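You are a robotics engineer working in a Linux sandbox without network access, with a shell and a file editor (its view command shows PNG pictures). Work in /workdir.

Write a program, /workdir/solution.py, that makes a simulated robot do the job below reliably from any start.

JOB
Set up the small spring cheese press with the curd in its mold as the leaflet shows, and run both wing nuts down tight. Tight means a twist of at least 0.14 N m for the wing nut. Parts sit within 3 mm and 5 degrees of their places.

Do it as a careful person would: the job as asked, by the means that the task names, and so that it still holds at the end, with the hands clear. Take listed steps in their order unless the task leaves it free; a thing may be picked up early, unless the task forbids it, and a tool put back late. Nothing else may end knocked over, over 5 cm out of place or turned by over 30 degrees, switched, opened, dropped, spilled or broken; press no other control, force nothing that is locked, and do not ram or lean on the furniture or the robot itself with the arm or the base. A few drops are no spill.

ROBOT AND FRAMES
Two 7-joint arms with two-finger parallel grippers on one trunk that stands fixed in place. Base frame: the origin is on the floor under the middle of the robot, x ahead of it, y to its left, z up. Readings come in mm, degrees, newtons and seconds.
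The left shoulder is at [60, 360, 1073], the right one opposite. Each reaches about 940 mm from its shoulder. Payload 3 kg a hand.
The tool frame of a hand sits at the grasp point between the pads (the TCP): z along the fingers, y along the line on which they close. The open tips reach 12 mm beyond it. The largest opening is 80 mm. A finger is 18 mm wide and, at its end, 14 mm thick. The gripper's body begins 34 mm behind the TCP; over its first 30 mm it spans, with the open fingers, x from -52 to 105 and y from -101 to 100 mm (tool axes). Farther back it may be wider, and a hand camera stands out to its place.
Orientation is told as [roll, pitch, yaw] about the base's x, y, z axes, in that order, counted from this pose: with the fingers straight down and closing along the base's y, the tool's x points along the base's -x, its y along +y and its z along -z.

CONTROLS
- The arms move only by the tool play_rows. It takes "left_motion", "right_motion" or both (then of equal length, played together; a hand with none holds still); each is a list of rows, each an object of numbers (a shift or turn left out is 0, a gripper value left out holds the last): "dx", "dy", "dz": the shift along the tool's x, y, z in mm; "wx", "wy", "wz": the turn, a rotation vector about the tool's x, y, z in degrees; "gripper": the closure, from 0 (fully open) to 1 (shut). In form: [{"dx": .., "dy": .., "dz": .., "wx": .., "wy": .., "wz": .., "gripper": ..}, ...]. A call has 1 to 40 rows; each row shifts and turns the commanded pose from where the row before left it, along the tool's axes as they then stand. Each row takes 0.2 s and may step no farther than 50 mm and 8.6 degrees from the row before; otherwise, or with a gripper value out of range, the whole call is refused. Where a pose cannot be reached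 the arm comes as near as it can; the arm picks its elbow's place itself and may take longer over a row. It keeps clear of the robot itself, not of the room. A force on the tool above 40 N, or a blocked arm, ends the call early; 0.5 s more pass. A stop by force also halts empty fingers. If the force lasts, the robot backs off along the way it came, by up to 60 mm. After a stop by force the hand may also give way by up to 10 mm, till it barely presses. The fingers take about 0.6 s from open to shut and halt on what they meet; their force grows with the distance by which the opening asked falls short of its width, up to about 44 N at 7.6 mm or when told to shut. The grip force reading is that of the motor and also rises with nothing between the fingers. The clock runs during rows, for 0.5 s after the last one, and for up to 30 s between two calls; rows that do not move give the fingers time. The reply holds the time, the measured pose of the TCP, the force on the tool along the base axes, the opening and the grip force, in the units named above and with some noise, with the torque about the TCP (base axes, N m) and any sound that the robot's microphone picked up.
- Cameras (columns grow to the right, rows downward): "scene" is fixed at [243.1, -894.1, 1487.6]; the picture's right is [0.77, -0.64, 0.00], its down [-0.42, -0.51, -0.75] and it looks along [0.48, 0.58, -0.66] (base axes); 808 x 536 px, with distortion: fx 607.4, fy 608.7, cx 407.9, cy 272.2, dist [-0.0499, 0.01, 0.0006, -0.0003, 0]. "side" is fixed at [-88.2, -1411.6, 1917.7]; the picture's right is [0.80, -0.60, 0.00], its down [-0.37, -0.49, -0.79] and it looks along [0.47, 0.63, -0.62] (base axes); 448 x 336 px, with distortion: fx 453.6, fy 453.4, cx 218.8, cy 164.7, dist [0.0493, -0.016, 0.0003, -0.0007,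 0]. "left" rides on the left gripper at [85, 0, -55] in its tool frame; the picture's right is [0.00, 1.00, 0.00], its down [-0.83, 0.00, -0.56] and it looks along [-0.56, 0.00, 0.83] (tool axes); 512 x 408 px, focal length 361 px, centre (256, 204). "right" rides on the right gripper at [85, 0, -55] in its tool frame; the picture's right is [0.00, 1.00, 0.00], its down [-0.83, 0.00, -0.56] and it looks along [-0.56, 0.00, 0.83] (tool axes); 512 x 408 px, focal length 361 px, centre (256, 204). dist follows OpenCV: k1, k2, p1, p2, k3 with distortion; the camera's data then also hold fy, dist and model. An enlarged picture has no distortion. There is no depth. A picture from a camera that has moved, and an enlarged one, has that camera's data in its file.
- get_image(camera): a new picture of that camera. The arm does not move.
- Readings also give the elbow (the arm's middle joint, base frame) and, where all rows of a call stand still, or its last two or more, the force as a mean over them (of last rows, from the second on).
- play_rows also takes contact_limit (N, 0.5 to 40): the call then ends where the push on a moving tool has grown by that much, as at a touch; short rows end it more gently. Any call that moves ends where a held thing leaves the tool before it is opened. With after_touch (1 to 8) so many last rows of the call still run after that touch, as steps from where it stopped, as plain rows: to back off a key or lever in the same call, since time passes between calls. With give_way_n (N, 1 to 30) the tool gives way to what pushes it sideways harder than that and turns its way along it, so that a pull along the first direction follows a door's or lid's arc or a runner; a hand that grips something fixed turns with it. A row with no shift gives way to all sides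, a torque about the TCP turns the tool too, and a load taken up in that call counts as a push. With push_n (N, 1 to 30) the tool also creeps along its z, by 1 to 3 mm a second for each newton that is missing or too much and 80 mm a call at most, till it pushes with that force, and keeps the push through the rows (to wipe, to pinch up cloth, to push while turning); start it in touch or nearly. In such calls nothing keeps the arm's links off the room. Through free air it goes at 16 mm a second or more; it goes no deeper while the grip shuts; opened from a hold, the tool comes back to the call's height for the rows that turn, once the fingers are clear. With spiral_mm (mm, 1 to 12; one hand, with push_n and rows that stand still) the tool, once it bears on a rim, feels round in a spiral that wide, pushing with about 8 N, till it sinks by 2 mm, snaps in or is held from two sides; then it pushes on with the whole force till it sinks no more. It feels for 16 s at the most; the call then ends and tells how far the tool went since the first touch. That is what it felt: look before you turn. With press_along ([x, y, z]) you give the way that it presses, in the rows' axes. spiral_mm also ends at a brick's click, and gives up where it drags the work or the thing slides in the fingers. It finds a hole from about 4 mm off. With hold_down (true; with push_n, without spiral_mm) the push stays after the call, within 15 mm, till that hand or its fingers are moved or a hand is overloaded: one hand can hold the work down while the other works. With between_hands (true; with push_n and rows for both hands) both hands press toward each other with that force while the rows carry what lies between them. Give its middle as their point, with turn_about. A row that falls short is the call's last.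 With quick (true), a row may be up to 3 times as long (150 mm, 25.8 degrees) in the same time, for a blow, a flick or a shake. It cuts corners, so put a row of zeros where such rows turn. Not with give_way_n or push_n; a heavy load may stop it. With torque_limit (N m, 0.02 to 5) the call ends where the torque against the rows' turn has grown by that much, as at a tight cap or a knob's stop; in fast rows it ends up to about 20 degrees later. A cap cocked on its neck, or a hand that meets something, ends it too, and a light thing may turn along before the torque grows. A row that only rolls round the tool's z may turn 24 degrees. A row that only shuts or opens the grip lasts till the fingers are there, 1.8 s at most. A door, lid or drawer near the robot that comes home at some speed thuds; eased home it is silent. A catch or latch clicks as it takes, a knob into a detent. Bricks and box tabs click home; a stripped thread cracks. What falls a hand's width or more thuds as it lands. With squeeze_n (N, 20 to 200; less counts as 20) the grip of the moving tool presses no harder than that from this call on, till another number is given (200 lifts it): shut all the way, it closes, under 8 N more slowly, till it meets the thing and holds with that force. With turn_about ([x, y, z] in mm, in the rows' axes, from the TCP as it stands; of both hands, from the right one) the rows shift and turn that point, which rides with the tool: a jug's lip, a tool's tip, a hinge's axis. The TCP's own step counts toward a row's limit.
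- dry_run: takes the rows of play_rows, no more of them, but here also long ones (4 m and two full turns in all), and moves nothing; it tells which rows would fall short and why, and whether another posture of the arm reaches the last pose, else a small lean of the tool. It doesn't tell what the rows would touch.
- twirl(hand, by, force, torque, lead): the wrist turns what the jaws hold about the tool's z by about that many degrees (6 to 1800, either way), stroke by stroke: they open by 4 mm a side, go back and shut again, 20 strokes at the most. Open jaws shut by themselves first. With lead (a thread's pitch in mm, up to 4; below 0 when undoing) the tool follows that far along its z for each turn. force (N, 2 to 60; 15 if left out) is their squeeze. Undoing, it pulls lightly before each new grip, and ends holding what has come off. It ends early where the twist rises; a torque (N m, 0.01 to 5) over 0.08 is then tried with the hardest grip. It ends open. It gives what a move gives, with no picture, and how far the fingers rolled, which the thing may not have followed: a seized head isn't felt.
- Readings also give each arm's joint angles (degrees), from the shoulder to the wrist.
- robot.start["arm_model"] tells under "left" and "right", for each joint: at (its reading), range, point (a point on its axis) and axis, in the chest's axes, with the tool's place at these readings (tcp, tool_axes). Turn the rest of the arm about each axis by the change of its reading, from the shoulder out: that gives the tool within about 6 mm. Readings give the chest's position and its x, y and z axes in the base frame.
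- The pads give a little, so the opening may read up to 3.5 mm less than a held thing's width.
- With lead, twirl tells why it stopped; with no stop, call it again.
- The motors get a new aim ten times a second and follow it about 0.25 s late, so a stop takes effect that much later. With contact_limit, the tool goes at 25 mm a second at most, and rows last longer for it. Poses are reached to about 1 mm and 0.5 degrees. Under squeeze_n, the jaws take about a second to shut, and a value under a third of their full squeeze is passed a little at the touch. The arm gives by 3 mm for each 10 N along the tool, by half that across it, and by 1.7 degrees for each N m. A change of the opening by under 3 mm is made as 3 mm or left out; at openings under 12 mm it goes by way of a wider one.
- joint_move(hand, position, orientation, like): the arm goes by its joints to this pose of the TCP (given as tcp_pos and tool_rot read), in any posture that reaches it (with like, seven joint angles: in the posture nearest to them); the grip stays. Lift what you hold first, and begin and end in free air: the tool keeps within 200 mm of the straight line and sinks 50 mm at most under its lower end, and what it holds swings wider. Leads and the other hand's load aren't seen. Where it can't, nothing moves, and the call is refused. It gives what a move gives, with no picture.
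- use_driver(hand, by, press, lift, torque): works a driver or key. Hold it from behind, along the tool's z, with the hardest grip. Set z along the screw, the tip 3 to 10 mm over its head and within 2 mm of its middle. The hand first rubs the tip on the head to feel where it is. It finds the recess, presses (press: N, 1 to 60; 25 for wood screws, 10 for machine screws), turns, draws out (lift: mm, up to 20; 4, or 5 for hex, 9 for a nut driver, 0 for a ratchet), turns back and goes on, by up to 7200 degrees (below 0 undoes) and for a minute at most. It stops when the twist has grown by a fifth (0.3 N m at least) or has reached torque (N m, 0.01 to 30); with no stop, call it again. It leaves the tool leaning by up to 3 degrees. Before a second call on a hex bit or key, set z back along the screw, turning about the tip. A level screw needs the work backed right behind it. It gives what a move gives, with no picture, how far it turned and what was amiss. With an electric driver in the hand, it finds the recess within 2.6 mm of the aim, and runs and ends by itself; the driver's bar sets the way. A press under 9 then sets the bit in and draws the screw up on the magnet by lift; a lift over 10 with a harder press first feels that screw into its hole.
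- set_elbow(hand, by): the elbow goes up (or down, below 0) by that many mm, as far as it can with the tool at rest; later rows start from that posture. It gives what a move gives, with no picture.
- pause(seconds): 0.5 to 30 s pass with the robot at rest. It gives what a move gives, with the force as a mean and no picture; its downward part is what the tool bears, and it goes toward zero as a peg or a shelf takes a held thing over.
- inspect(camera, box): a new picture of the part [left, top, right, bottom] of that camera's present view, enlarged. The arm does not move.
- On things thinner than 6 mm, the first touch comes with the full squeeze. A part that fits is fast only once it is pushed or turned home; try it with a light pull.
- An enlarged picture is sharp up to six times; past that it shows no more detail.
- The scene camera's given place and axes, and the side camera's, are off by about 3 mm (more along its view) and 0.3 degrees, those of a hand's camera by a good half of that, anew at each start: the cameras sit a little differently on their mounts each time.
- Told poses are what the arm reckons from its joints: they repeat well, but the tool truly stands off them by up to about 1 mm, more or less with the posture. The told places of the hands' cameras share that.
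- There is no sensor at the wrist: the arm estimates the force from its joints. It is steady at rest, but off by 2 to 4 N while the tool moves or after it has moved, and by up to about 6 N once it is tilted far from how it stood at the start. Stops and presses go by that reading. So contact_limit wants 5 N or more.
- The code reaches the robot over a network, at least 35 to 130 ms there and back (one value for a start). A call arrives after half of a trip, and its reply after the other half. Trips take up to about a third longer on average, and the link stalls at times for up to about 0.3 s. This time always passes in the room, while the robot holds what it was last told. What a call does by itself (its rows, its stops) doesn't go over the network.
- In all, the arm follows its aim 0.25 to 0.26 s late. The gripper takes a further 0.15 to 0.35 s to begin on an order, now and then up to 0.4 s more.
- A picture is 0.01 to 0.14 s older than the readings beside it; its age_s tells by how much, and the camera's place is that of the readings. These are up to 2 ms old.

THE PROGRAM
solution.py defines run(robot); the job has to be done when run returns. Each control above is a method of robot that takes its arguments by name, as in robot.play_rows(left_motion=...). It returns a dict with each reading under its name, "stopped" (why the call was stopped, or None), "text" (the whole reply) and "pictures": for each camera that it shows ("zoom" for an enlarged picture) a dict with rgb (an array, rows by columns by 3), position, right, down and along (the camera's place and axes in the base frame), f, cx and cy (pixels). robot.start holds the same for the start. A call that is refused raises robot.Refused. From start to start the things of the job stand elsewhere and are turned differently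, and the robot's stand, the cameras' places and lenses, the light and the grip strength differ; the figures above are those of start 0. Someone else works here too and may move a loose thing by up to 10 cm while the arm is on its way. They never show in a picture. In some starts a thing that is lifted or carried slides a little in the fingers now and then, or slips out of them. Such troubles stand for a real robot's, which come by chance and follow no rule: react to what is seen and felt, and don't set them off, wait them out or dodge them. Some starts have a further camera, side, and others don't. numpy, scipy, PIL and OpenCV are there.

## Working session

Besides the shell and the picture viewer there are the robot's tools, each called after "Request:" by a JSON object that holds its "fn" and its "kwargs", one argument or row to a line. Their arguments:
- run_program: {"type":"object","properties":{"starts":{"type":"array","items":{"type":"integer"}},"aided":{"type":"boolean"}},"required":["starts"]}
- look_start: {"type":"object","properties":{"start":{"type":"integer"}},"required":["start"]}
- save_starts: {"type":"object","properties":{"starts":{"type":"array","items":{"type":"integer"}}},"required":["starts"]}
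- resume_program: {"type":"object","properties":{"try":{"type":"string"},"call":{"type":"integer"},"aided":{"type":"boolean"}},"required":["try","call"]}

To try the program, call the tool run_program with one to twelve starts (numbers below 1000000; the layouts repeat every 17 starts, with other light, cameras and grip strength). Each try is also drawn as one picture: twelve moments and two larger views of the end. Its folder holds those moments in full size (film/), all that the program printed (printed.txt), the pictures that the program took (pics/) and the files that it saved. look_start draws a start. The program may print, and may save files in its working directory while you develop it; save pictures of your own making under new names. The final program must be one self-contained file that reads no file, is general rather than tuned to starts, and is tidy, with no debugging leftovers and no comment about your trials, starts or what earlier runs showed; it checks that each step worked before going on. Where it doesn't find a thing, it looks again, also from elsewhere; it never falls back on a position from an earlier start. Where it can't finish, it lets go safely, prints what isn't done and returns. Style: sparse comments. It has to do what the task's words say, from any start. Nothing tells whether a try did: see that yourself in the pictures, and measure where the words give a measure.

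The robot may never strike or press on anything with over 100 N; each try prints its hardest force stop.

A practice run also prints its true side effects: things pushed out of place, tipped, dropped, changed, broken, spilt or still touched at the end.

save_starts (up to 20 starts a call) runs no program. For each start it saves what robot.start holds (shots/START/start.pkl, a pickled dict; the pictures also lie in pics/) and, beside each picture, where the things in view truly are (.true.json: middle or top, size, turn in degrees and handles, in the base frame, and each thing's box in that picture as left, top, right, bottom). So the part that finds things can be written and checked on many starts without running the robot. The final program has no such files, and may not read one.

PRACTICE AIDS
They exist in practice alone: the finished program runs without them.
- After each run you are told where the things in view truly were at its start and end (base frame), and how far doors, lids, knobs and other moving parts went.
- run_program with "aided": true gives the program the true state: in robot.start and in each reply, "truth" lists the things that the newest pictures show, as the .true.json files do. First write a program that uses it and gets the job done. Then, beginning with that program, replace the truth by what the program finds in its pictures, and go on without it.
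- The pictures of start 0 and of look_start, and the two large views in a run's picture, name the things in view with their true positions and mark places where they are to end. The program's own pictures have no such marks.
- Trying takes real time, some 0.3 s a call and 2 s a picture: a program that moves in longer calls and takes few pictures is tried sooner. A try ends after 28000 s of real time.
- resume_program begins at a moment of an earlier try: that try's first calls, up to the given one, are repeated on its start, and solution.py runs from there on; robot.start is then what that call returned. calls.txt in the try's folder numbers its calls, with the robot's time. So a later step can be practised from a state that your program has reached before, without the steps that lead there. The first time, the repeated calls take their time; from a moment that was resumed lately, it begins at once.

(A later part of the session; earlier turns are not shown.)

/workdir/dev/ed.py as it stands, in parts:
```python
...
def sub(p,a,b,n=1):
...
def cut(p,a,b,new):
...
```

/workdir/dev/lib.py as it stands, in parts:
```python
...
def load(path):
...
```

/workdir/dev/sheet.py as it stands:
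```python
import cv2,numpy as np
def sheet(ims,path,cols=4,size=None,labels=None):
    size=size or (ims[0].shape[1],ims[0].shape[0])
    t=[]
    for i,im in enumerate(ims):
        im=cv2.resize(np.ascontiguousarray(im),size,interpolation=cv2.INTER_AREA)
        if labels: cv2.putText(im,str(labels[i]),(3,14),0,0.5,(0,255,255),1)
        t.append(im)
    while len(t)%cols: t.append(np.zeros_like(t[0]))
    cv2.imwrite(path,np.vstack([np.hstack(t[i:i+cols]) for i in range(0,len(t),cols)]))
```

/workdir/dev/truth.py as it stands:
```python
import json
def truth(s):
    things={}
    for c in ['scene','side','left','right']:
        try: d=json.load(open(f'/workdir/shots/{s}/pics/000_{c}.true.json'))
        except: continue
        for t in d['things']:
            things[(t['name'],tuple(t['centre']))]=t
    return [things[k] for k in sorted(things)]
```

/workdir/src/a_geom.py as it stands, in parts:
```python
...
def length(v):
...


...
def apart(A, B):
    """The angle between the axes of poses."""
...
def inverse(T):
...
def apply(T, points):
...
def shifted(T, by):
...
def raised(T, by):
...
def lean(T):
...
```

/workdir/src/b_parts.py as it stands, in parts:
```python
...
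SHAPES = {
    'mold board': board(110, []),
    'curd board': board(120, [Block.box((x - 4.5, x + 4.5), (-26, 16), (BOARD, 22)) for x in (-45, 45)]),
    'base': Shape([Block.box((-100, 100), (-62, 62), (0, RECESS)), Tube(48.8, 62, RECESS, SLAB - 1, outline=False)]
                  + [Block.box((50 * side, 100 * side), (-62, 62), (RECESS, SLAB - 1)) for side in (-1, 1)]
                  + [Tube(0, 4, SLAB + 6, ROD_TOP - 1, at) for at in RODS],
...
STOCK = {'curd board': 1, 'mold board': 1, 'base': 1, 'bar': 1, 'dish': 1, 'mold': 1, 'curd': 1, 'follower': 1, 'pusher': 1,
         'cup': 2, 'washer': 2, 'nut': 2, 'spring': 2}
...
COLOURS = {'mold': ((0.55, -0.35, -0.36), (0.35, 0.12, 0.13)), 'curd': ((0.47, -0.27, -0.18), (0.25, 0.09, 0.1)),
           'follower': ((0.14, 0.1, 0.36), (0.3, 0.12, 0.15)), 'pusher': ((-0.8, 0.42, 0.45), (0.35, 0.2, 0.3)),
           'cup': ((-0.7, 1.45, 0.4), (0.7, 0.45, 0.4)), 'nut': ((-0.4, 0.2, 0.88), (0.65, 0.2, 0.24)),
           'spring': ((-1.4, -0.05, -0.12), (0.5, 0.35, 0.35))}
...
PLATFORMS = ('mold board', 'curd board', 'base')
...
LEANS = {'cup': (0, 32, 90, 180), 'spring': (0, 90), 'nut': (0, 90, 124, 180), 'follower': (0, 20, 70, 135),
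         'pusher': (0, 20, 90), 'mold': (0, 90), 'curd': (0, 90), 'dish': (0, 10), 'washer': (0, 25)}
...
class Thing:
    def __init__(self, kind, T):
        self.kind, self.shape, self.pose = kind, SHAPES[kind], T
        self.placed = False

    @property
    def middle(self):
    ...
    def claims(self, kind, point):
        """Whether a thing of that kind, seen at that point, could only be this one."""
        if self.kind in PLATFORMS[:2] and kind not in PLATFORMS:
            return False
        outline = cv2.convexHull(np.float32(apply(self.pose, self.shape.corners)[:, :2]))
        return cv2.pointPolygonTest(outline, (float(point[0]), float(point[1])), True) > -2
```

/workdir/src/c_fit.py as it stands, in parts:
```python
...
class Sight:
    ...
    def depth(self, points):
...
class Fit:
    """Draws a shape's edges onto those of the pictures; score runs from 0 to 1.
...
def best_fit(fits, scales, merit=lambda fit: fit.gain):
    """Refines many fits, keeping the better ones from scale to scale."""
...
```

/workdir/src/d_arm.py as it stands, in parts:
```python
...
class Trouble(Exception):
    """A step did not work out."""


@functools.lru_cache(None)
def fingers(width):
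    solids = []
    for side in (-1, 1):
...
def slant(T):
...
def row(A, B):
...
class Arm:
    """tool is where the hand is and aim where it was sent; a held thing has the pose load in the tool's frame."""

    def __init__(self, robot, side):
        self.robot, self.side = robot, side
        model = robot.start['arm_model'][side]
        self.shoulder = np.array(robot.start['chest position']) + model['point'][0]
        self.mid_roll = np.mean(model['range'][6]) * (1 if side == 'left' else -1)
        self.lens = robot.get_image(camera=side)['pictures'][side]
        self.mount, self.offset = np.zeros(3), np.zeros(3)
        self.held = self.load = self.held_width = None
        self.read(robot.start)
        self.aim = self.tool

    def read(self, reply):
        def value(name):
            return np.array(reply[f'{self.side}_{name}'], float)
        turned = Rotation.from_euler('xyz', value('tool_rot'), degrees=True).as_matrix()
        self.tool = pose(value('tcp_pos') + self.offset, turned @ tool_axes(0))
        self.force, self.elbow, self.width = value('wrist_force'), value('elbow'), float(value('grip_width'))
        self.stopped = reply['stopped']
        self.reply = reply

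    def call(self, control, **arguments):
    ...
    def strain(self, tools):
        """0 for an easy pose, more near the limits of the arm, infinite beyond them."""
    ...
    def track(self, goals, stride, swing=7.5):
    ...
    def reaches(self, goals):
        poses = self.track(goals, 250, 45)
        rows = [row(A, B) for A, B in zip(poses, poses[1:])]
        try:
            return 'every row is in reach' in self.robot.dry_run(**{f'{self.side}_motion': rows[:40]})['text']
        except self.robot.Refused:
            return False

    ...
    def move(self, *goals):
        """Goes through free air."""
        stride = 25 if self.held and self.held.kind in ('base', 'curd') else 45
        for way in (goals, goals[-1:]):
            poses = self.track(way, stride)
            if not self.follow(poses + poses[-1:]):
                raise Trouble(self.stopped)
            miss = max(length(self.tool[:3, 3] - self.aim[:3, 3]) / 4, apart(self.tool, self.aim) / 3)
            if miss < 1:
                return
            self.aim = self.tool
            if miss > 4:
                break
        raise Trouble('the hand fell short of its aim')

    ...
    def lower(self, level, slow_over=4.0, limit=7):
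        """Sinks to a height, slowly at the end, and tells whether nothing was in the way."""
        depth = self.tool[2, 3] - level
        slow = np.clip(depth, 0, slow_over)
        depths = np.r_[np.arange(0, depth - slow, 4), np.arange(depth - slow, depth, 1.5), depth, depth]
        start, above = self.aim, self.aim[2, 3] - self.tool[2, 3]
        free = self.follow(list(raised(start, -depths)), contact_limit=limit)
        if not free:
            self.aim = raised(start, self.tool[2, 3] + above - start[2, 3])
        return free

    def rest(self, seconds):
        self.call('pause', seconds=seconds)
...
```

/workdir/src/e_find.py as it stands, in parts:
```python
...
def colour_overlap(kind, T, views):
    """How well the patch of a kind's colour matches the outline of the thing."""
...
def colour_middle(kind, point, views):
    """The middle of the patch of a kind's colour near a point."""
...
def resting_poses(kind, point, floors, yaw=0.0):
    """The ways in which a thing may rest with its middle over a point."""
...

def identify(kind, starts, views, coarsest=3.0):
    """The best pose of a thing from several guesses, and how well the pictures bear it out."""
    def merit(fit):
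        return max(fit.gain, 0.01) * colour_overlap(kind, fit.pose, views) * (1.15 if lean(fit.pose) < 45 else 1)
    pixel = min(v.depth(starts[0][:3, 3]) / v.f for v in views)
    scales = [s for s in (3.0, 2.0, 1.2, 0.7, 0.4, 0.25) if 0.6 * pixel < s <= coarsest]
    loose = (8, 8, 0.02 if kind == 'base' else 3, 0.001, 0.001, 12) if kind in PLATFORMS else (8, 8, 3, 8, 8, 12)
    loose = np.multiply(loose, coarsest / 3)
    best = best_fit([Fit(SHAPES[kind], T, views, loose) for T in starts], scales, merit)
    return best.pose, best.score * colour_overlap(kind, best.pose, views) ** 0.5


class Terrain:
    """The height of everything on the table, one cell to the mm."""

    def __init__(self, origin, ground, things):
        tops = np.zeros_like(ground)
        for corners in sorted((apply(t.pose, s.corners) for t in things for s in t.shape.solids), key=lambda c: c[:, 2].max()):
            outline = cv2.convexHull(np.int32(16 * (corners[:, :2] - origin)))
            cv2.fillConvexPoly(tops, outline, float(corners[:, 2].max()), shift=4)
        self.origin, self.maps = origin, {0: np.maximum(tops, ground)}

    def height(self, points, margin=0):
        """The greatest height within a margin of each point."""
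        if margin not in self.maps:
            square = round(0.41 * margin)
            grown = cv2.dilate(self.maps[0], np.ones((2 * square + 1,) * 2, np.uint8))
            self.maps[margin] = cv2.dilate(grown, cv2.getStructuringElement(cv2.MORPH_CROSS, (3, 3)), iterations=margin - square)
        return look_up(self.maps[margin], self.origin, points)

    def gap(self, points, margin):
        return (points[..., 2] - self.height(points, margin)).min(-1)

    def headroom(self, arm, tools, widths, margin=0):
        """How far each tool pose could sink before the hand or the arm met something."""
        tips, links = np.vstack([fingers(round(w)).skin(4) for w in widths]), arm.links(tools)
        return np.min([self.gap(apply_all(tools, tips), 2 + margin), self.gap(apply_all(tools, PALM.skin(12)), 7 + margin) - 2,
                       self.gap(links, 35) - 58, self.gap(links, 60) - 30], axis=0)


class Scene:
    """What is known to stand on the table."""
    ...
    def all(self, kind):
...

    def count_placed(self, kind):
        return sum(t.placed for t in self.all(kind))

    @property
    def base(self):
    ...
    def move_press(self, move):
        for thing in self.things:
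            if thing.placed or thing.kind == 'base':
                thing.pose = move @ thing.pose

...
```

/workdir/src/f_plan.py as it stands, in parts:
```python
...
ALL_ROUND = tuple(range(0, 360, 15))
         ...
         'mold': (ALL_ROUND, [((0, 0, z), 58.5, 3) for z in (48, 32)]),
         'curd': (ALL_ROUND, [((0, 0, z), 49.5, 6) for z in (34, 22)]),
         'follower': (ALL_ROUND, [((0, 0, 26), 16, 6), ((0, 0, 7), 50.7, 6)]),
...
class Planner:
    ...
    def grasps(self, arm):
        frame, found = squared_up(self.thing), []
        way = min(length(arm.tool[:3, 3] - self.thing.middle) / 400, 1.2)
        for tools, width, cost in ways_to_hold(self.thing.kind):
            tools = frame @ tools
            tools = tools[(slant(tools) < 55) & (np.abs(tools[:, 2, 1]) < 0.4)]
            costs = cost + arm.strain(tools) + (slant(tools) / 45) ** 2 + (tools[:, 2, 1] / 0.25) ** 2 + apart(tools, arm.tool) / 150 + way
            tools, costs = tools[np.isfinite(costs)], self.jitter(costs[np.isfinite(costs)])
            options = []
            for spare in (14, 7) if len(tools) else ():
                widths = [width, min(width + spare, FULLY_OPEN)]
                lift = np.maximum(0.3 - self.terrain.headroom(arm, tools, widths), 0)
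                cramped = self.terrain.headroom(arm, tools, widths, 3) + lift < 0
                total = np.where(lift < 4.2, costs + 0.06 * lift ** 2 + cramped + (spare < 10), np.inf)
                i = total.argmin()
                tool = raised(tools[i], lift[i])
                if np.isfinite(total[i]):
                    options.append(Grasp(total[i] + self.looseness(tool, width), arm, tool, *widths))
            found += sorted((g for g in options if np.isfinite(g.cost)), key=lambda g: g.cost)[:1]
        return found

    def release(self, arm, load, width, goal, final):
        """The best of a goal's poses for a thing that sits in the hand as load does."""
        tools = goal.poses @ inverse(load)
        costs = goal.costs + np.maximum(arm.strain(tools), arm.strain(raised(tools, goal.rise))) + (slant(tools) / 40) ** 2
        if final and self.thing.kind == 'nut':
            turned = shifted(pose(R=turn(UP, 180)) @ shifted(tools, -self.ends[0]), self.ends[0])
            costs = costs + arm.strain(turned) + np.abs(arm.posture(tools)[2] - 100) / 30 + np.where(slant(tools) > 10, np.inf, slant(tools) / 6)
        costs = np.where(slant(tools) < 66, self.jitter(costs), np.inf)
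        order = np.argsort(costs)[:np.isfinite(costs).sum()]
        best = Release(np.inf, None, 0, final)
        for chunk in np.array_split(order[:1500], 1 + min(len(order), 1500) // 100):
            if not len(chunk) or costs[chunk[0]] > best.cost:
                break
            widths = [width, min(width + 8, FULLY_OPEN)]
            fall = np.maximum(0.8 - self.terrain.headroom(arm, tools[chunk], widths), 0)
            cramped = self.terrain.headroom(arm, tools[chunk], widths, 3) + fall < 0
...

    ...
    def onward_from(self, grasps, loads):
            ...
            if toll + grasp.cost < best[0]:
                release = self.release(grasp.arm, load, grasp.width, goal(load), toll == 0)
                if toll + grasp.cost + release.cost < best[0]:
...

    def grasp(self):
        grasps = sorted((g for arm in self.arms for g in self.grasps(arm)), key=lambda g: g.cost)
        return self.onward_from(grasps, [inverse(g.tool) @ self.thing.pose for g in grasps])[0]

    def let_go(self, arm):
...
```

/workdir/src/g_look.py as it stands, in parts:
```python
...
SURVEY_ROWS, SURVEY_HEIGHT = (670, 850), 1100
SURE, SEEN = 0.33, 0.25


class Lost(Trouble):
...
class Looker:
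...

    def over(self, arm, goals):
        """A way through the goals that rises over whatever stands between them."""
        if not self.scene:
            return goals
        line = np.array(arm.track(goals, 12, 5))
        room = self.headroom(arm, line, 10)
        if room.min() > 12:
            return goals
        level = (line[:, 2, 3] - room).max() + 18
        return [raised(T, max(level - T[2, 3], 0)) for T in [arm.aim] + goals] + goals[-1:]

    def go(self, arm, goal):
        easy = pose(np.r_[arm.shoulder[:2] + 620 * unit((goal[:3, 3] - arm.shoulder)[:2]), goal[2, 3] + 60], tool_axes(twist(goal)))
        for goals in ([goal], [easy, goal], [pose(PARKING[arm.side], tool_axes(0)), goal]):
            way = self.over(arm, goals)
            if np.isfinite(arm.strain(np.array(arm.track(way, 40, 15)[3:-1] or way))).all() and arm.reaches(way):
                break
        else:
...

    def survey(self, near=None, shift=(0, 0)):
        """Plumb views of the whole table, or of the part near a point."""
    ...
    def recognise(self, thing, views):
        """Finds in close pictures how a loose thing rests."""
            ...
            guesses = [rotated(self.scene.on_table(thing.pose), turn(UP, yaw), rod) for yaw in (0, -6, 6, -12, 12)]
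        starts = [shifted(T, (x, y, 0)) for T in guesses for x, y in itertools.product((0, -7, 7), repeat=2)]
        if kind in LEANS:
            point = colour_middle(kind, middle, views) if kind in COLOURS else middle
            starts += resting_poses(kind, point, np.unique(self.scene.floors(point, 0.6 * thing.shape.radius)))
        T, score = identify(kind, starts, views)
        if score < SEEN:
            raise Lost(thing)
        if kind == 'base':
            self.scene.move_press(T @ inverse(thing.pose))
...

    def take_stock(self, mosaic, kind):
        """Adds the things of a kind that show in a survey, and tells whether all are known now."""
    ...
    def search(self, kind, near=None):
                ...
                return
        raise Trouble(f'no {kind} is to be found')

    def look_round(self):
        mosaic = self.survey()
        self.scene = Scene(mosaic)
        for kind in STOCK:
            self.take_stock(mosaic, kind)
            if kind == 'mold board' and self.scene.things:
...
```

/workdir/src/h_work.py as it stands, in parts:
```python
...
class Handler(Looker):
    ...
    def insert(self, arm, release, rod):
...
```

```bash
cd /workdir && cat dev/ed.py dev/mk.sh dev/res.sh dev/run_all.py dev/tail.py dev/show.py dev/cp.py; ls dev runs | head -120
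```

```text
import os
os.chdir('/workdir')
def sub(p,a,b,n=1):
    s=open(p).read(); assert a in s,(p,a); open(p,'w').write(s.replace(a,b) if n==0 else s.replace(a,b,n))
def cut(p,a,b,new):
    s=open(p).read(); i=s.index(a); j=s.index(b,i) if b else len(s); open(p,'w').write(s[:i]+new+s[j:])
import glob
A,B,C,D,E,F,G,H,I=sorted(glob.glob('src/[a-i]_*.py'))
# usage: sh dev/mk.sh [extra files...] ; stdin is appended
cat /workdir/src/[a-y]_*.py /workdir/dev/tail.py "$@" - > /workdir/solution.py; python3 -m py_compile /workdir/solution.py
# res.sh run checkpoint [upto]: build a solution that resumes there, print the call number
sh dev/mk.sh <<X
def run(robot):
    flow(restore(robot,'/workdir/runs/$1/cp_$2.pkl'),'$2',$([ -n "$3" ] && echo "'$3'" || echo None))
X
t=$(grep "CHECKPOINT $2 " runs/$1/log.txt | awk '{print $5}'); grep " $t s pause" runs/$1/calls.txt
def run(robot):
    flow(Assembler(robot))


# ---- development harness
import time,pickle,os,traceback
np.set_printoptions(precision=2,suppress=True,linewidth=200)
LOG=open('log.txt','w'); T0=time.time(); NOW=[0]; LAST=[None]; COUNT=[0]
def log(*a): print('%5.0f'%NOW[0],*a,file=LOG,flush=True)
def ps(T): return '%s y%.0f l%.1f'%(np.round(T[:3,3],1),bearing(T[:3,0]),lean(T))
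def ts(T): return '%s y%.0f s%.1f'%(np.round(T[:3,3],1),wrap(twist(T)),slant(T))
def say(a,tag=''):
    r=a.reply; g=lambda k:r[a.side+'_'+k]
    extra=[l[:260] for l in r['text'].split('\n') if not l.startswith(('time','left','right','chest','truth'))]
    log('   ',tag,a.side[0],ts(a.tool),'err',np.round(a.tool[:3,3]-a.aim[:3,3],1),'F',g('wrist_force'),'M',g('moment')[2],'w',g('grip_width'),g('gripper_force'),'q',[int(v) for v in g('joint angles')],extra or '')
def packv(v):
    cov=[(next((k for k,s in SHAPES.items() if s is sh),None) or float(2*np.abs(sh.corners[:,1]).min()),T,m) for sh,T,m in v.covers]
    return dict(png=cv2.imencode('.png',v.rgb)[1],camera=v.camera,f=v.f,centre=v.centre,covers=cov)
def dump(tag,**k):
    COUNT[0]+=1; os.makedirs('d',exist_ok=True)
    k['views']=[packv(v) for v in k['views']]
    pickle.dump(k,open('d/%03d_%s.pkl'%(COUNT[0],tag.replace(' ','')),'wb')); return COUNT[0]
def hook(cls,name):
    def deco(f):
        old=getattr(cls,name) if not isinstance(cls,dict) else cls[name]
        new=lambda *a,**k:f(old,*a,**k)
        if isinstance(cls,dict): cls[name]=new
        else: setattr(cls,name,new)
    return deco
@hook(Arm,'read')
def _(old,a,reply):
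    old(a,reply); NOW[0]=reply['time']
    if reply['stopped'] or 'strokes' in reply: say(a,'STOP')
    for l in reply['text'].split('\n'):
        if 'sound' in l or 'heard' in l: log('SOUND',l[:150])
@hook(Arm,'raise_elbow')
def _(old,a):
    t=NOW[0]; q=a.reply[a.side+'_joint angles']; old(a)
    if NOW[0]!=t: log('    elbow raised from',[int(v) for v in q],'to',[int(v) for v in a.reply[a.side+'_joint angles']])
@hook(Arm,'calibrate')
def _(old,a,views):
    s=old(a,views); log('calibrated',a.side,a.mount,'%.2f'%s,'offset',a.offset); return s
@hook(Arm,'reaches')
def _(old,a,goals):
    ok=old(a,goals)
    if not ok: log('    no reach',a.side,[ts(g) for g in goals])
    return ok
@hook(globals(),'identify')
def _(old,kind,starts,views,coarsest=3.0):
    LAST[0]=T,s=old(kind,starts,views,coarsest)
    if coarsest<3: log('  seatfit #%d'%dump('seat_'+kind,kind=kind,before=starts[0],pose=T,score=s,views=views),kind,'%.2f'%s,ps(T))
    return LAST[0]
@hook(Looker,'recognise')
def _(old,w,thing,views,*a,**k):
    before=thing.pose
    try: return old(w,thing,views,*a,**k)
    finally:
        T,s=LAST[0]; n=dump('rec_'+thing.kind,kind=thing.kind,before=before,pose=T,score=s,views=views,things=[(t.kind,t.pose) for t in w.scene.things],table=w.scene.table)
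        log('  recognise #%d'%n,thing.kind,'%.2f'%s,ps(T),'mid',np.round(apply(T,thing.shape.middle),1),'moved',np.round(apply(T,thing.shape.middle)-apply(before,thing.shape.middle),1))
@hook(Looker,'look_round')
def _(old,w):
    old(w); log('table %.1f'%w.scene.table,'real %.0f'%(time.time()-T0))
    for t in w.scene.things: log('  have',t.kind,np.round(t.middle),'l%.0f y%.0f'%(lean(t.pose),bearing(t.pose[:3,0])))
@hook(Looker,'search')
def _(old,w,kind,near=None):
    log('SEARCH',kind,near); return old(w,kind,near)
@hook(Handler,'feel')
def _(old,w,arm):
    before=arm.load; w.fit=None
    try: return old(w,arm)
    finally:
      if w.fit:
        fit,stayed,slid,view=w.fit; new=inverse(arm.tool)@fit.pose; mid=fit.shape.middle
        n=dump('feel_'+arm.held.kind,kind=arm.held.kind,before=arm.tool@before,pose=fit.pose,tool=arm.tool,score=fit.score,views=[view])
        log('  feel #%d'%n,arm.held.kind,'%.2f (gain %.1f / %.1f)'%(fit.score,stayed.gain,slid.gain),'shift',apply(new,mid)-apply(before,mid),'turn',rotvec(new[:3,:3]@before[:3,:3].T).round(1),'w',arm.width)
@hook(Handler,'find_guide')
def _(old,w,arm,guide,axes):
    w.fit=None
    try: return old(w,arm,guide,axes)
    finally:
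        if w.fit:
            fit,views=w.fit; n=dump('guide_'+guide.kind,kind=guide.kind,before=guide.pose,pose=fit.pose,score=fit.score,views=views)
            log('  guide #%d'%n,guide.kind,'%.2f'%fit.score,ps(fit.pose),'moved',(fit.pose-guide.pose)[:3,3])
@hook(Handler,'confirm')
def _(old,w,thing,views):
    b=thing.middle; old(w,thing,views); dump('conf_'+thing.kind,kind=thing.kind,before=thing.pose,pose=thing.pose,score=0,views=views); log('  confirm moved',thing.middle-b)
@hook(Planner,'onward_from')
def _(old,p,grasps,loads):
    t=time.time(); g,r=old(p,grasps,loads)
    log('  plan',p.thing.kind,'n%d'%len(grasps),'none' if not g else '%s grasp %.1f %s open %.0f -> %s %.1f %s fall %.1f lean %.0f'%(g.arm.side,g.cost,ts(g.tool),g.opening,'final' if r.final else 'stage',r.cost,ts(r.tool),r.fall,lean(r.tool@loads[[x is g for x in grasps].index(True)])),'%.1fs'%(time.time()-t))
    return g,r
@hook(Arm,'grip')
def _(old,a,width,**k):
    r=old(a,width,**k)
    if width<79: say(a,'grip %.1f'%width)
    return r
@hook(Arm,'lower')
def _(old,a,level,*b,**k):
    r=old(a,level,*b,**k); log('    lowered',r,'%.1f over the level'%(a.tool[2,3]-level),'F',a.force); return r
@hook(Handler,'recover')
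def _(old,w,trouble,search):
    log('TROUBLE',trouble); return old(w,trouble,search)
@hook(Handler,'check_seat')
def _(old,w,thing,rod,arm):
    try: return old(w,thing,rod,arm)
    finally: log('  seated',thing.placed,thing.kind,(thing.pose-w.seat(thing.kind,rod))[:3,3],'lean %.1f'%lean(thing.pose))
def checkpoint(w,name):
    w.arms[0].read(w.robot.pause(seconds=0.5))
    sc=dict(w.scene.__dict__,things=[{k:v for k,v in t.__dict__.items() if k!='shape'} for t in w.scene.things])
    arms=[{k:v for k,v in a.__dict__.items() if k not in('robot','held')}|{'held':w.scene.things.index(a.held) if a.held else None} for a in w.arms]
    pickle.dump((sc,arms),open('cp_%s.pkl'%name,'wb')); log('CHECKPOINT',name,'time',NOW[0],'real %.0f'%(time.time()-T0))
def restore(robot,path):
    sc,arms=pickle.load(open(path,'rb'))
    w=Assembler.__new__(Assembler); w.robot=robot; w.scene=Scene.__new__(Scene); w.scene.__dict__=sc
    things=[]
    for d in sc['things']:
        t=Thing(d['kind'],d['pose']); t.__dict__.update(d); things.append(t)
    w.scene.things=things; w.arms=[]
    for d in arms:
        a=Arm.__new__(Arm); a.__dict__=d; a.robot=robot; a.held=None if d['held'] is None else things[d['held']]; w.arms.append(a)
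    return w
@hook(Planner,'shove')
def _(old,p):
    t=time.time(); r=old(p); log('  SHOVE',p.thing.kind,r and (r[0].side,ts(r[1]),ts(r[2])),'%.1fs'%(time.time()-t)); return r
@hook(globals(),'best_haul')
def _(old,scene,arms,doubt):
    t=time.time(); p=old(scene,arms,doubt); log('  haul from cost %.1f'%site_costs(scene,arms,scene.base.pose[None])[0],p is not None and (ps(p[0]),ps(p[-1]),'%.1f'%site_costs(scene,arms,p[-1:])[0]),'%.1fs'%(time.time()-t)); return p
START=int(os.getcwd().split('start')[-1].split('_')[0]) if 'start' in os.getcwd() else -1
STEPS=[('look',lambda w:w.look_round()),('base',lambda w:w.bring_base())]+[(k,lambda w,k=k:w.install(k)) for k in ('dish','mold','curd','follower','pusher','bar')]
STEPS+=[(k+str(r),lambda w,k=k,r=r:w.install(k,r)) for k in ('cup','spring','washer','nut') for r in (0,1)]+[('tight%d'%r,lambda w,r=r:w.tighten(r)) for r in (0,1)]
def flow(w,after=None,upto=None):
    names=[n for n,_ in STEPS]
    try:
        for n,f in STEPS[names.index(after)+1 if after else 0:names.index(upto)+1 if upto else None]:
            log('==',n); f(w); checkpoint(w,n)
    except Exception: log(traceback.format_exc()); print(traceback.format_exc()[-300:])
    w.withdraw(); print('real %.0f sim %.0f'%(time.time()-T0,NOW[0]))
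@hook(Assembler,'read_nut')
def _(old,w,nut,rod,arm):
    g=old(w,nut,rod,arm); log('  NUT gap %.1f'%g,'off',(nut.middle-w.scene.rod(rod).pose[:3,3])[:2]); return g
@hook(Assembler,'follow_press')
def _(old,w,rod):
    g=old(w,rod); log('  PRESS turned %.1f'%g); return g
@hook(Arm,'play')
def _(old,a,rows,**k):
    T=a.tool; r=old(a,rows,**k)
    if 'push_n' in k or 'torque_limit' in k or list(rows[0])==['wz']: log('    TURN %.0f sank %.1f'%((twist(T)-twist(a.tool)+90)%360-90,T[2,3]-a.tool[2,3]),'M',a.reply[a.side+'_moment'][2],'F',a.force,'w',a.width,a.reply[a.side+'_gripper_force'],a.stopped and a.stopped[:90])
    return r
@hook(Arm,'follow')
def _(old,a,poses,**k):
    r=old(a,poses,**k)
    if r and not k and (length(a.tool[:3,3]-a.aim[:3,3])>4 or apart(a.tool,a.aim)>3): say(a,'SHORT %.1f deg'%apart(a.tool,a.aim))
    return r
# show.py run_dir n1 n2 ... : overlays of dumped views -> /tmp/show.png
import sys; sys.path.insert(0,'/workdir/dev')
from lib import *
run=sys.argv[1]; ims=[]; raw='raw' in sys.argv
for n in [a for a in sys.argv[2:] if a.isdigit()]:
    f=glob.glob(f'{run}/d/{int(n):03d}_*.pkl')[0]; d=load(f)
    for v in d['views']:
        im=overlay(v,[] if raw else [(SHAPES[d['kind']],d['pose'])])
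        cv2.putText(im,'%s %s %.2f'%(n,f.split('/')[-1][4:-4],d['score']),(4,16),0,0.55,(0,0,255),2); ims.append(cv2.resize(im,(448,357),interpolation=cv2.INTER_AREA))
c=min(4,len(ims))
while len(ims)%c: ims.append(np.zeros_like(ims[0]))
cv2.imwrite('/tmp/show.png',np.vstack([np.hstack(ims[i:i+c]) for i in range(0,len(ims),c)]))
import sys; sys.path.insert(0,'/workdir/dev')
from sim0 import *
def fromcp(run,name):
    sc,arms=pickle.load(open(f'/workdir/runs/{run}/cp_{name}.pkl','rb'))
    w=Assembler.__new__(Assembler); w.robot=None; w.scene=Scene.__new__(Scene); w.scene.__dict__=sc
    things=[]
    for d in sc['things']:
        t=Thing(d['kind'],d['pose']); t.__dict__.update(d); things.append(t)
    w.scene.things=things; w.arms=[]
    for d in arms:
        a=Arm.__new__(Arm); a.__dict__=d; a.robot=None; a.held=None if d['held'] is None else things[d['held']]; w.arms.append(a)
    return w
def draw(scene,pts=(),path='/tmp/show.png'):
    t=scene.terrain().maps[0]-scene.table
    im=np.uint8(np.clip(60+np.sqrt(t.clip(0,200))*14,0,255)); im=cv2.cvtColor(im,cv2.COLOR_GRAY2BGR); im[scene.top==0,1]//=2
    for p in pts: cv2.circle(im,tuple(np.int32(p[:2]-scene.origin)),3,(0,0,255),-1)
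    im=np.ascontiguousarray(im.transpose(1,0,2)[::-1,::-1]); cv2.imwrite(path,im)
dev:
callno.sh
close3.pkl
core0.py
cp.py
ed.py
exp_head.py
fingers.pkl
lg.sh
lib.py
m0.png
m1.png
m2.png
mk.sh
mkexp.sh
par.sh
rect.py
res.sh
run_all.py
sheet.py
show.py
sim0.py
t1.py
t2.py
t3.py
t4.py
t5.py
t6.py
tail.py
truth.py
v.png
v2.png

runs:
002_start0
003_start1
004_start3
005_start2
006_start2
007_start14
008_start0
008_start1
008_start2
008_start3
008_start4
008_start5
009_start10
009_start11
009_start12
009_start13
009_start14
009_start15
009_start16
009_start6
009_start7
009_start8
009_start9
010_start16
011_start16
012_start16
013_start9
014_start0
015_start0
015_start14
015_start2
016_start0
016_start14
016_start2
016_start5
017_start0
017_start14
017_start2
018_start2
019_start2
020_start2
021_start2
022_start2
023_start2
024_start2
025_start2
026_start0
026_start1
026_start3
026_start4
026_start5
026_start6
026_start7
026_start8
027_start19
027_start2
027_start20
027_start3
027_start6
027_start8
```

```bash
cd /workdir && cp -r src /tmp/src_ctx6 && cat > /tmp/e1.py <<'EOF'
exec(open('/workdir/dev/ed.py').read())
# ---- parts
sub(B,"""        self.placed = False

    @property""","""        self.placed, self.dents = False, []

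    @property""")
sub(B,"""        if self.kind in PLATFORMS[:2] and kind not in PLATFORMS:
            return False
""","""        if self.kind in PLATFORMS[:2] and kind not in PLATFORMS:
            return False
        if self.kind in ('base', 'dish', 'bar') and SHAPES[kind].radius < 45 and (self.placed or self.kind == 'base'):
            return False
""")
# ---- arm
sub(D,'''    """A step did not work out."""
''','''    """A step did not work out."""


class Stuck(Exception):
    """There is no point in trying any more."""
''')
sub(D,'''    """tool is where the hand is and aim where it was sent; a held thing has the pose load in the tool's frame."""
''','''    """tool is where the hand is and aim where it was sent; a held thing has the pose load in the tool's frame.

    sighted is the tool pose for which this arm has last measured the place where the next part is to go.
    """
''')
sub(D,"self.held = self.load = self.held_width = None","self.held = self.load = self.held_width = self.squash = self.sighted = None")
sub(D,"""        self.force, self.elbow, self.width = value('wrist_force'), value('elbow'), float(value('grip_width'))
        self.stopped = reply['stopped']
        self.reply = reply
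""","""        self.elbow, self.width, self.squeeze = value('elbow'), float(value('grip_width')), float(value('gripper_force'))
        self.stopped, self.time = reply['stopped'], reply['time']
""")
sub(D,"""        rows = [row(A, B) for A, B in zip(poses, poses[1:])]
        try:
            return 'every row is in reach' in self.robot.dry_run(**{f'{self.side}_motion': rows[:40]})['text']
""","""        poses = [poses[i] for i in np.unique(np.linspace(0, len(poses) - 1, 41).round().astype(int))]
        rows = [row(A, B) for A, B in zip(poses, poses[1:])]
        try:
            return 'every row is in reach' in self.robot.dry_run(**{f'{self.side}_motion': rows})['text']
""")
sub(D,"stride = 25 if self.held and self.held.kind in ('base', 'curd') else 45","stride = 25 if self.held else 45")
sub(D,"""        return free

    def rest""","""        return free and self.tool[2, 3] < level + 2

    def rest""")
# ---- find
cut(E,"def identify(","class Terrain",'''def lowest(kind, T):
    return apply(T, SHAPES[kind].corners)[:, 2].min()


def identify(kind, starts, views, coarsest=3.0, floor=-np.inf):
    """The best pose of a thing from several guesses, and how well the pictures bear it out."""
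    def merit(fit):
        sunk = max(floor - 1.5 - lowest(kind, fit.pose), 0)
        return max(fit.gain, 0.01) * colour_overlap(kind, fit.pose, views) * (1.15 if lean(fit.pose) < 45 else 1) / (1 + sunk)
    pixel = min(v.depth(starts[0][:3, 3]) / v.f for v in views)
    scales = [s for s in (3.0, 2.0, 1.2, 0.7, 0.4, 0.25) if 0.6 * pixel < s <= coarsest]
    loose = (8, 8, 0.02 if kind == 'base' else 3, 0.001, 0.001, 12) if kind in PLATFORMS else (8, 8, 3, 8, 8, 12)
    loose = np.multiply(loose, coarsest / 3)
    starts = [raised(T, max(floor - lowest(kind, T), 0)) for T in starts]
    fits = [Fit(SHAPES[kind], T, views, loose) for T in starts]
    if np.isfinite(floor):
        fits += [Fit(SHAPES[kind], T, views, loose * (1, 1, 0.04, 1, 1, 1)) for T in starts if lowest(kind, T) < floor + 1]
    best = best_fit(fits, scales, merit)
    return best.pose, best.score * colour_overlap(kind, best.pose, views) ** 0.5


''')
sub(E,"""    def count_placed(self, kind):
        return sum(t.placed for t in self.all(kind))

""","""    def missing(self):
        return [kind for kind in STOCK if len(self.all(kind)) < STOCK[kind]]

    def placed(self, kind, rod):
        return next((t for t in self.all(kind) if t.placed and (rod is None or self.nearest_rod(t) == rod)), None)

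    def nearest_rod(self, thing):
        return int(apply(inverse(self.base.pose), thing.middle)[0] > 0) if STOCK[thing.kind] == 2 else None

""")
EOF
python3 /tmp/e1.py; cat dev/lib.py dev/t6.py | head -90; cat dev/sim0.py | head -60
```

```text
import glob,sys,pickle
sys.path.insert(0,'/workdir/dev')
for _f in sorted(glob.glob('/workdir/src/[a-y]_*.py')): exec(compile(open(_f).read(),_f,'exec'))
from sheet import sheet
def mkview(c,covers=()):
    cam=pose(c['position'],Rotation.from_matrix(np.c_[c['right'],c['down'],c['along']]).as_matrix())
    return View(c['rgb'],cam,c['f'],(c['cx']-0.5,c['cy']-0.5),covers)
def overlay(v,items,shift=(0,0),k=1):
    im=v.rgb[...,::-1].copy()
    if k!=1: im=cv2.resize(im,None,fx=k,fy=k,interpolation=cv2.INTER_CUBIC)
    for shape,T in items:
        P,u,n=v.outline(shape,T)
        if not len(P): continue
        u=u+np.array(shift)*(v.f/v.depth(P))[:,None]
        for a in (u+0.5)*k-0.5: cv2.circle(im,(int(a[0]*16),int(a[1]*16)),16,(0,255,0),-1,cv2.LINE_AA,4)
    return im
def unpack(d): return View(d['rgb'],d['camera'],d['f'],d['centre'],[(fingers(round(d["width"])),d['tool'],0.7)])
from truth import truth
KIND={'cheese mold':'mold','drained curd':'curd','maple follower':'follower','oak crossbar':'bar','press spring':'spring','spring cup':'cup','spring press base':'base','walnut pusher':'pusher','whey dish':'dish','wide washer':'washer','wing nut':'nut','cheese mold board':'mold board','curd board':'curd board'}
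def unpack2(p,mount):
    tool=p['camera']@inverse(CAMERA)
    return View(p['rgb'],shifted(p['camera'],tool[:3,:3]@mount),p['f'],p['centre'],[(fingers(round(p["width"])),tool,0.7)])
def survey_views(s):
    d=pickle.load(open(f'/workdir/data/s{s}.pkl','rb'))
    return [unpack2(p,d['mount'][p['side']]) for p in d['survey']]
def unpackv(p):
    cov=[(SHAPES[k] if isinstance(k,str) else fingers(round(k)),T,m) for k,T,m in p['covers']]
    return View(cv2.imdecode(p['png'],1),p['camera'],p['f'],p['centre'],cov)
def load(path):
    d=pickle.load(open(path,'rb')); d['views']=[unpackv(v) for v in d['views']]; return d
def ps(T): return '%s y%.0f l%.1f'%(np.round(T[:3,3],1),bearing(T[:3,0]),lean(T))
def ts(T): return '%s y%.0f s%.1f'%(np.round(T[:3,3],1),wrap(twist(T)),slant(T))
np.set_printoptions(precision=2,suppress=True,linewidth=200)
# heights of recognised things against their floors
import sys; sys.path.insert(0,'/workdir/dev')
from lib import *
import collections
st=collections.defaultdict(list)
for f in sorted(sum((glob.glob(f'runs/{r}/d/*_rec_*.pkl') for r in sys.argv[1:]),[])):
    if int(f.split('/')[-1].split('_')[0])>147: continue
    d=pickle.load(open(f,'rb')); k=d['kind']
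    if d['score']<0.25 or k=='base': continue
    sh=SHAPES[k]; low=apply(d['pose'],sh.corners)[:,2].min()+(-sh.corners[:,2].min() if lean(d['pose'])<15 else 0)
    e=min((low-z for z in {'washer':(745,757,764.5),'bar':(767,)}.get(k,(745,757))),key=abs)
    st[k].append(e)
    if abs(e)>2.2 or 4<lean(d['pose'])<80: print(f[5:-4],'%.2f'%d['score'],ps(d['pose']),'e %.1f'%e)
for k,v in st.items(): print(k,len(v),'%.1f +- %.1f'%(np.mean(v),np.std(v)))
# offline stand-ins for planning tests
import sys; sys.path.insert(0,'/workdir/dev')
from lib import *
import os,time
class Fake:
    def __init__(s,start): s.start=pickle.load(open(f'/workdir/shots/{start}/start.pkl','rb'))
    def get_image(s,camera): return s.start
def offline(s):
    w=Assembler(Fake(s)); f=f'/workdir/data/scene{s}.pkl'
    if not os.path.exists(f):
        m=Mosaic(survey_views(s)); w.scene=Scene(m); w.scene.table=745.
        for k,n in STOCK.items():
            for T,score in w.scene.candidates(k,m,n+2)[:n]: w.scene.things.append(Thing(k,T))
        pickle.dump(dict(w.scene.__dict__,things=[(t.kind,t.pose) for t in w.scene.things]),open(f,'wb'))
    w.scene=Scene.__new__(Scene); w.scene.__dict__=pickle.load(open(f,'rb')); w.scene.things=[Thing(*t) for t in w.scene.things]
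    return w
```

```bash
cd /workdir && cat > /tmp/e2.py <<'EOF'
exec(open('/workdir/dev/ed.py').read())
sub(B,"""        if self.kind in ('base', 'dish', 'bar') and SHAPES[kind].radius < 45 and (self.placed or self.kind == 'base'):
""","""        if self.placed and self.shape.radius > 45 > SHAPES[kind].radius:
""")
cut(E,"    loose = (8, 8, 0.02 if kind","    return best.pose, best.score *",'''    height = 0.02 if kind == 'base' else 1.2 if np.isfinite(floor) else 3
    loose = np.multiply((8, 8, height, 0.001, 0.001, 12) if kind in PLATFORMS else (8, 8, height, 8, 8, 12), coarsest / 3)
    starts = [raised(T, max(floor - lowest(kind, T), 0)) for T in starts]
    best = best_fit([Fit(SHAPES[kind], T, views, loose) for T in starts], scales, merit)
''')
sub(E,"""            if thing.placed or thing.kind == 'base':
""","""            if thing.placed or thing is self.base:
""")
# ---- plan
sub(F,"'curd': (ALL_ROUND, [((0, 0, z), 49.5, 6) for z in (34, 22)]),","'curd': (ALL_ROUND, [((0, 0, z), 49.5, 6) for z in (27, 21, 34)]),")
sub(F,"""            tools, costs = tools[np.isfinite(costs)], self.jitter""","""            costs += sum(4 * (tools[:, :3, 1] @ dent) ** 2 for dent in self.thing.dents)
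            tools, costs = tools[np.isfinite(costs)], self.jitter""")
sub(F,"""    def release(self, arm, load, width, goal, final):
        \"\"\"The best of a goal's poses for a thing that sits in the hand as load does.\"\"\"
        tools = goal.poses @ inverse(load)
        costs = goal.costs + np.maximum(arm.strain(tools), arm.strain(raised(tools, goal.rise))) + (slant(tools) / 40) ** 2
""","""    def release(self, grasp, load, goal, final):
        \"\"\"The best of a goal's poses for a thing that sits in the hand as load does.\"\"\"
        arm, width, tools = grasp.arm, grasp.width, goal.poses @ inverse(load)
        costs = goal.costs + np.maximum(arm.strain(tools), arm.strain(raised(tools, goal.rise))) + (slant(tools) / 40) ** 2
        if final:
            costs += apart(tools, grasp.tool) / 400 if arm.sighted is None else np.minimum(apart(tools, arm.sighted) / 40, 1.2)
""")
sub(F,"release = self.release(grasp.arm, load, grasp.width, goal(load), toll == 0)","release = self.release(grasp, load, goal(load), toll == 0)")
sub(F,"""    def grasp(self):
        grasps = sorted((g for arm in self.arms for g in self.grasps(arm)), key=lambda g: g.cost)
        return self.onward_from(grasps, [inverse(g.tool) @ self.thing.pose for g in grasps])[0]
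""","""    def plan(self):
        grasps = sorted((g for arm in self.arms for g in self.grasps(arm)), key=lambda g: g.cost)
        return self.onward_from(grasps, [inverse(g.tool) @ self.thing.pose for g in grasps])
""")
# ---- look
sub(G,"SURE, SEEN = 0.33, 0.25\n","SURE, SEEN = 0.33, 0.25\nCARRYING_HEIGHT = 16\n")
cut(G,"    def over(self","    def go(self",'''    def over(self, arm, goals):
        """A way through the goals that rises over whatever stands between them; a load is kept low all the way."""
        if not self.scene:
            return goals
        line = np.array(arm.track(goals, 12, 5))
        heights, room = line[:, 2, 3], self.headroom(arm, line, 10)
        if arm.held and len(line) > 12 and not self.scene.missing():
            steps = np.arange(len(line))
            needed = np.r_[heights[0], (heights - room + CARRYING_HEIGHT)[1:-1], heights[-1]]
            profile = (needed - 14 * np.maximum(np.abs(steps[:, None] - steps) - 2, 0)).max(1)
            return list(raised(line, profile - heights)[np.r_[steps[:-1:4], -1]]) + goals[-1:]
        if room.min() > 12:
            return goals
        level = (heights - room).max() + 18
        return [raised(T, max(level - T[2, 3], 0)) for T in [arm.aim] + goals] + goals[-1:]

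''')
sub(G,"""        starts = [shifted(T, (x, y, 0)) for T in guesses for x, y in itertools.product((0, -7, 7), repeat=2)]
        if kind in LEANS:
            point = colour_middle(kind, middle, views) if kind in COLOURS else middle
            starts += resting_poses(kind, point, np.unique(self.scene.floors(point, 0.6 * thing.shape.radius)))
        T, score = identify(kind, starts, views)
""","""        starts = [shifted(T, (x, y, 0)) for T in guesses for x, y in itertools.product((0, -7, 7), repeat=2)]
        floors = [-np.inf]
        if kind in LEANS:
            point = colour_middle(kind, middle, views) if kind in COLOURS else middle
            floors = np.unique(self.scene.floors(point, 0.6 * thing.shape.radius))
            starts += resting_poses(kind, point, floors)
        T, score = identify(kind, starts, views, floor=floors[0])
""")
sub(G,"""        raise Trouble(f'no {kind} is to be found')
""","""        raise Stuck(f'no {kind} is to be found')
""")
sub(G,"""    def look_round(self):
        mosaic = self.survey()
        self.scene = Scene(mosaic)
""","""    def look_round(self):
        self.scene = None
        mosaic = self.survey()
        self.scene = Scene(mosaic)
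""")
s=open(G).read()+"""        if self.scene.missing():
            mosaic = self.survey(shift=(-60, 70))
            for kind in self.scene.missing():
                self.take_stock(mosaic, kind)
        if not self.scene.all('base'):
            self.search('base')
        return True
"""
open(G,'w').write(s)
EOF
python3 /tmp/e2.py
cat > dev/t7.py <<'EOF'
# re-run recognise on dumps
import sys; sys.path.insert(0,'/workdir/dev')
from lib import *
import time
class W(Looker):
    def __init__(s): pass
for f in sorted(sum((glob.glob(f'runs/{r}_rec_*.pkl') for r in sys.argv[1:]),[])):
    if int(f.split('/')[-1].split('_')[0])>170: continue
    d=load(f); k=d['kind']
    if k=='base' or k not in LEANS: continue
    w=W(); w.scene=Scene.__new__(Scene); w.scene.table=d['table']; w.scene.things=[Thing(*t) for t in d['things']]
    t=Thing(k,d['before']); t0=time.time()
    try: w.recognise(t,d['views'])
    except Lost:
        if d['score']>0.25: print(f[5:-4],'LOST now; was %.2f'%d['score'])
        continue
    diff=t.middle-apply(d['pose'],t.shape.middle)
    if length(diff)>1 or abs(lean(t.pose)-lean(d['pose']))>3: print(f[5:-4],'%.2f'%d['score'],'low %.1f -> %.1f'%(lowest(k,d['pose']),lowest(k,t.pose)),'lean %.0f -> %.0f'%(lean(d['pose']),lean(t.pose)),diff,'%.1fs'%(time.time()-t0))
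EOF
(timeout 500 python3 dev/t7.py '026_start[0138]/d/*' > /tmp/a.txt &  timeout 500 python3 dev/t7.py '026_start[46]/d/*' '025*/d/*' > /tmp/b.txt; wait); cat /tmp/a.txt /tmp/b.txt | cut -c1-150 | head -50
```

```text
026_start0/d/009_rec_nut 0.65 low 743.3 -> 744.4 lean 90 -> 90 [-0.07  0.32  1.17] 1.0s
026_start0/d/026_rec_dish 0.53 low 742.7 -> 744.2 lean 1 -> 3 [-0.58 -0.56  3.44] 0.5s
026_start1/d/017_rec_dish 0.57 low 756.5 -> 755.7 lean 0 -> 0 [ 0.41 -0.5  -0.88] 0.4s
026_start8/d/025_rec_dish 0.62 low 752.9 -> 754.5 lean 0 -> 0 [-0.48 -0.13  1.48] 0.4s
026_start8/d/031_rec_dish 0.57 low 743.3 -> 745.3 lean 0 -> 0 [0.07 0.22 2.08] 0.4s
026_start8/d/102_rec_spring LOST now; was 0.30
026_start8/d/103_rec_spring 0.29 low 738.1 -> 742.6 lean 93 -> 85 [1.77 0.73 4.94] 0.5s
026_start8/d/104_rec_spring 0.27 low 736.9 -> 743.3 lean 94 -> 95 [1.68 0.92 6.61] 0.4s
026_start8/d/105_rec_spring 0.27 low 738.2 -> 743.7 lean 94 -> 94 [1.78 0.58 5.62] 0.5s
026_start8/d/106_rec_spring LOST now; was 0.26
026_start8/d/107_rec_spring 0.29 low 739.2 -> 743.4 lean 86 -> 94 [1.73 0.33 4.29] 0.5s
026_start8/d/108_rec_spring 0.27 low 737.9 -> 743.7 lean 85 -> 93 [2.06 0.43 5.33] 0.5s
026_start8/d/110_rec_spring 0.27 low 738.4 -> 744.3 lean 86 -> 89 [2.01 1.01 5.13] 0.5s
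026_start8/d/111_rec_spring 0.29 low 737.9 -> 743.7 lean 94 -> 87 [1.94 1.01 5.58] 0.6s
026_start4/d/005_rec_spring 0.26 low 741.5 -> 742.9 lean 84 -> 96 [-0.27  0.14  1.38] 0.5s
```

```bash
cd /workdir && python3 dev/show.py runs/026_start8 102 103 && cp /tmp/show.png /tmp/s1.png && python3 dev/show.py runs/026_start4 5 raw && python3 -c "
import cv2,numpy as np
a=cv2.imread('/tmp/s1.png'); b=cv2.imread('/tmp/show.png')
b=np.hstack([b,np.zeros((b.shape[0],a.shape[1]-b.shape[1],3),np.uint8)])
cv2.imwrite('/tmp/show.png',np.vstack([a,b]))"
```

```text
(no output)
```

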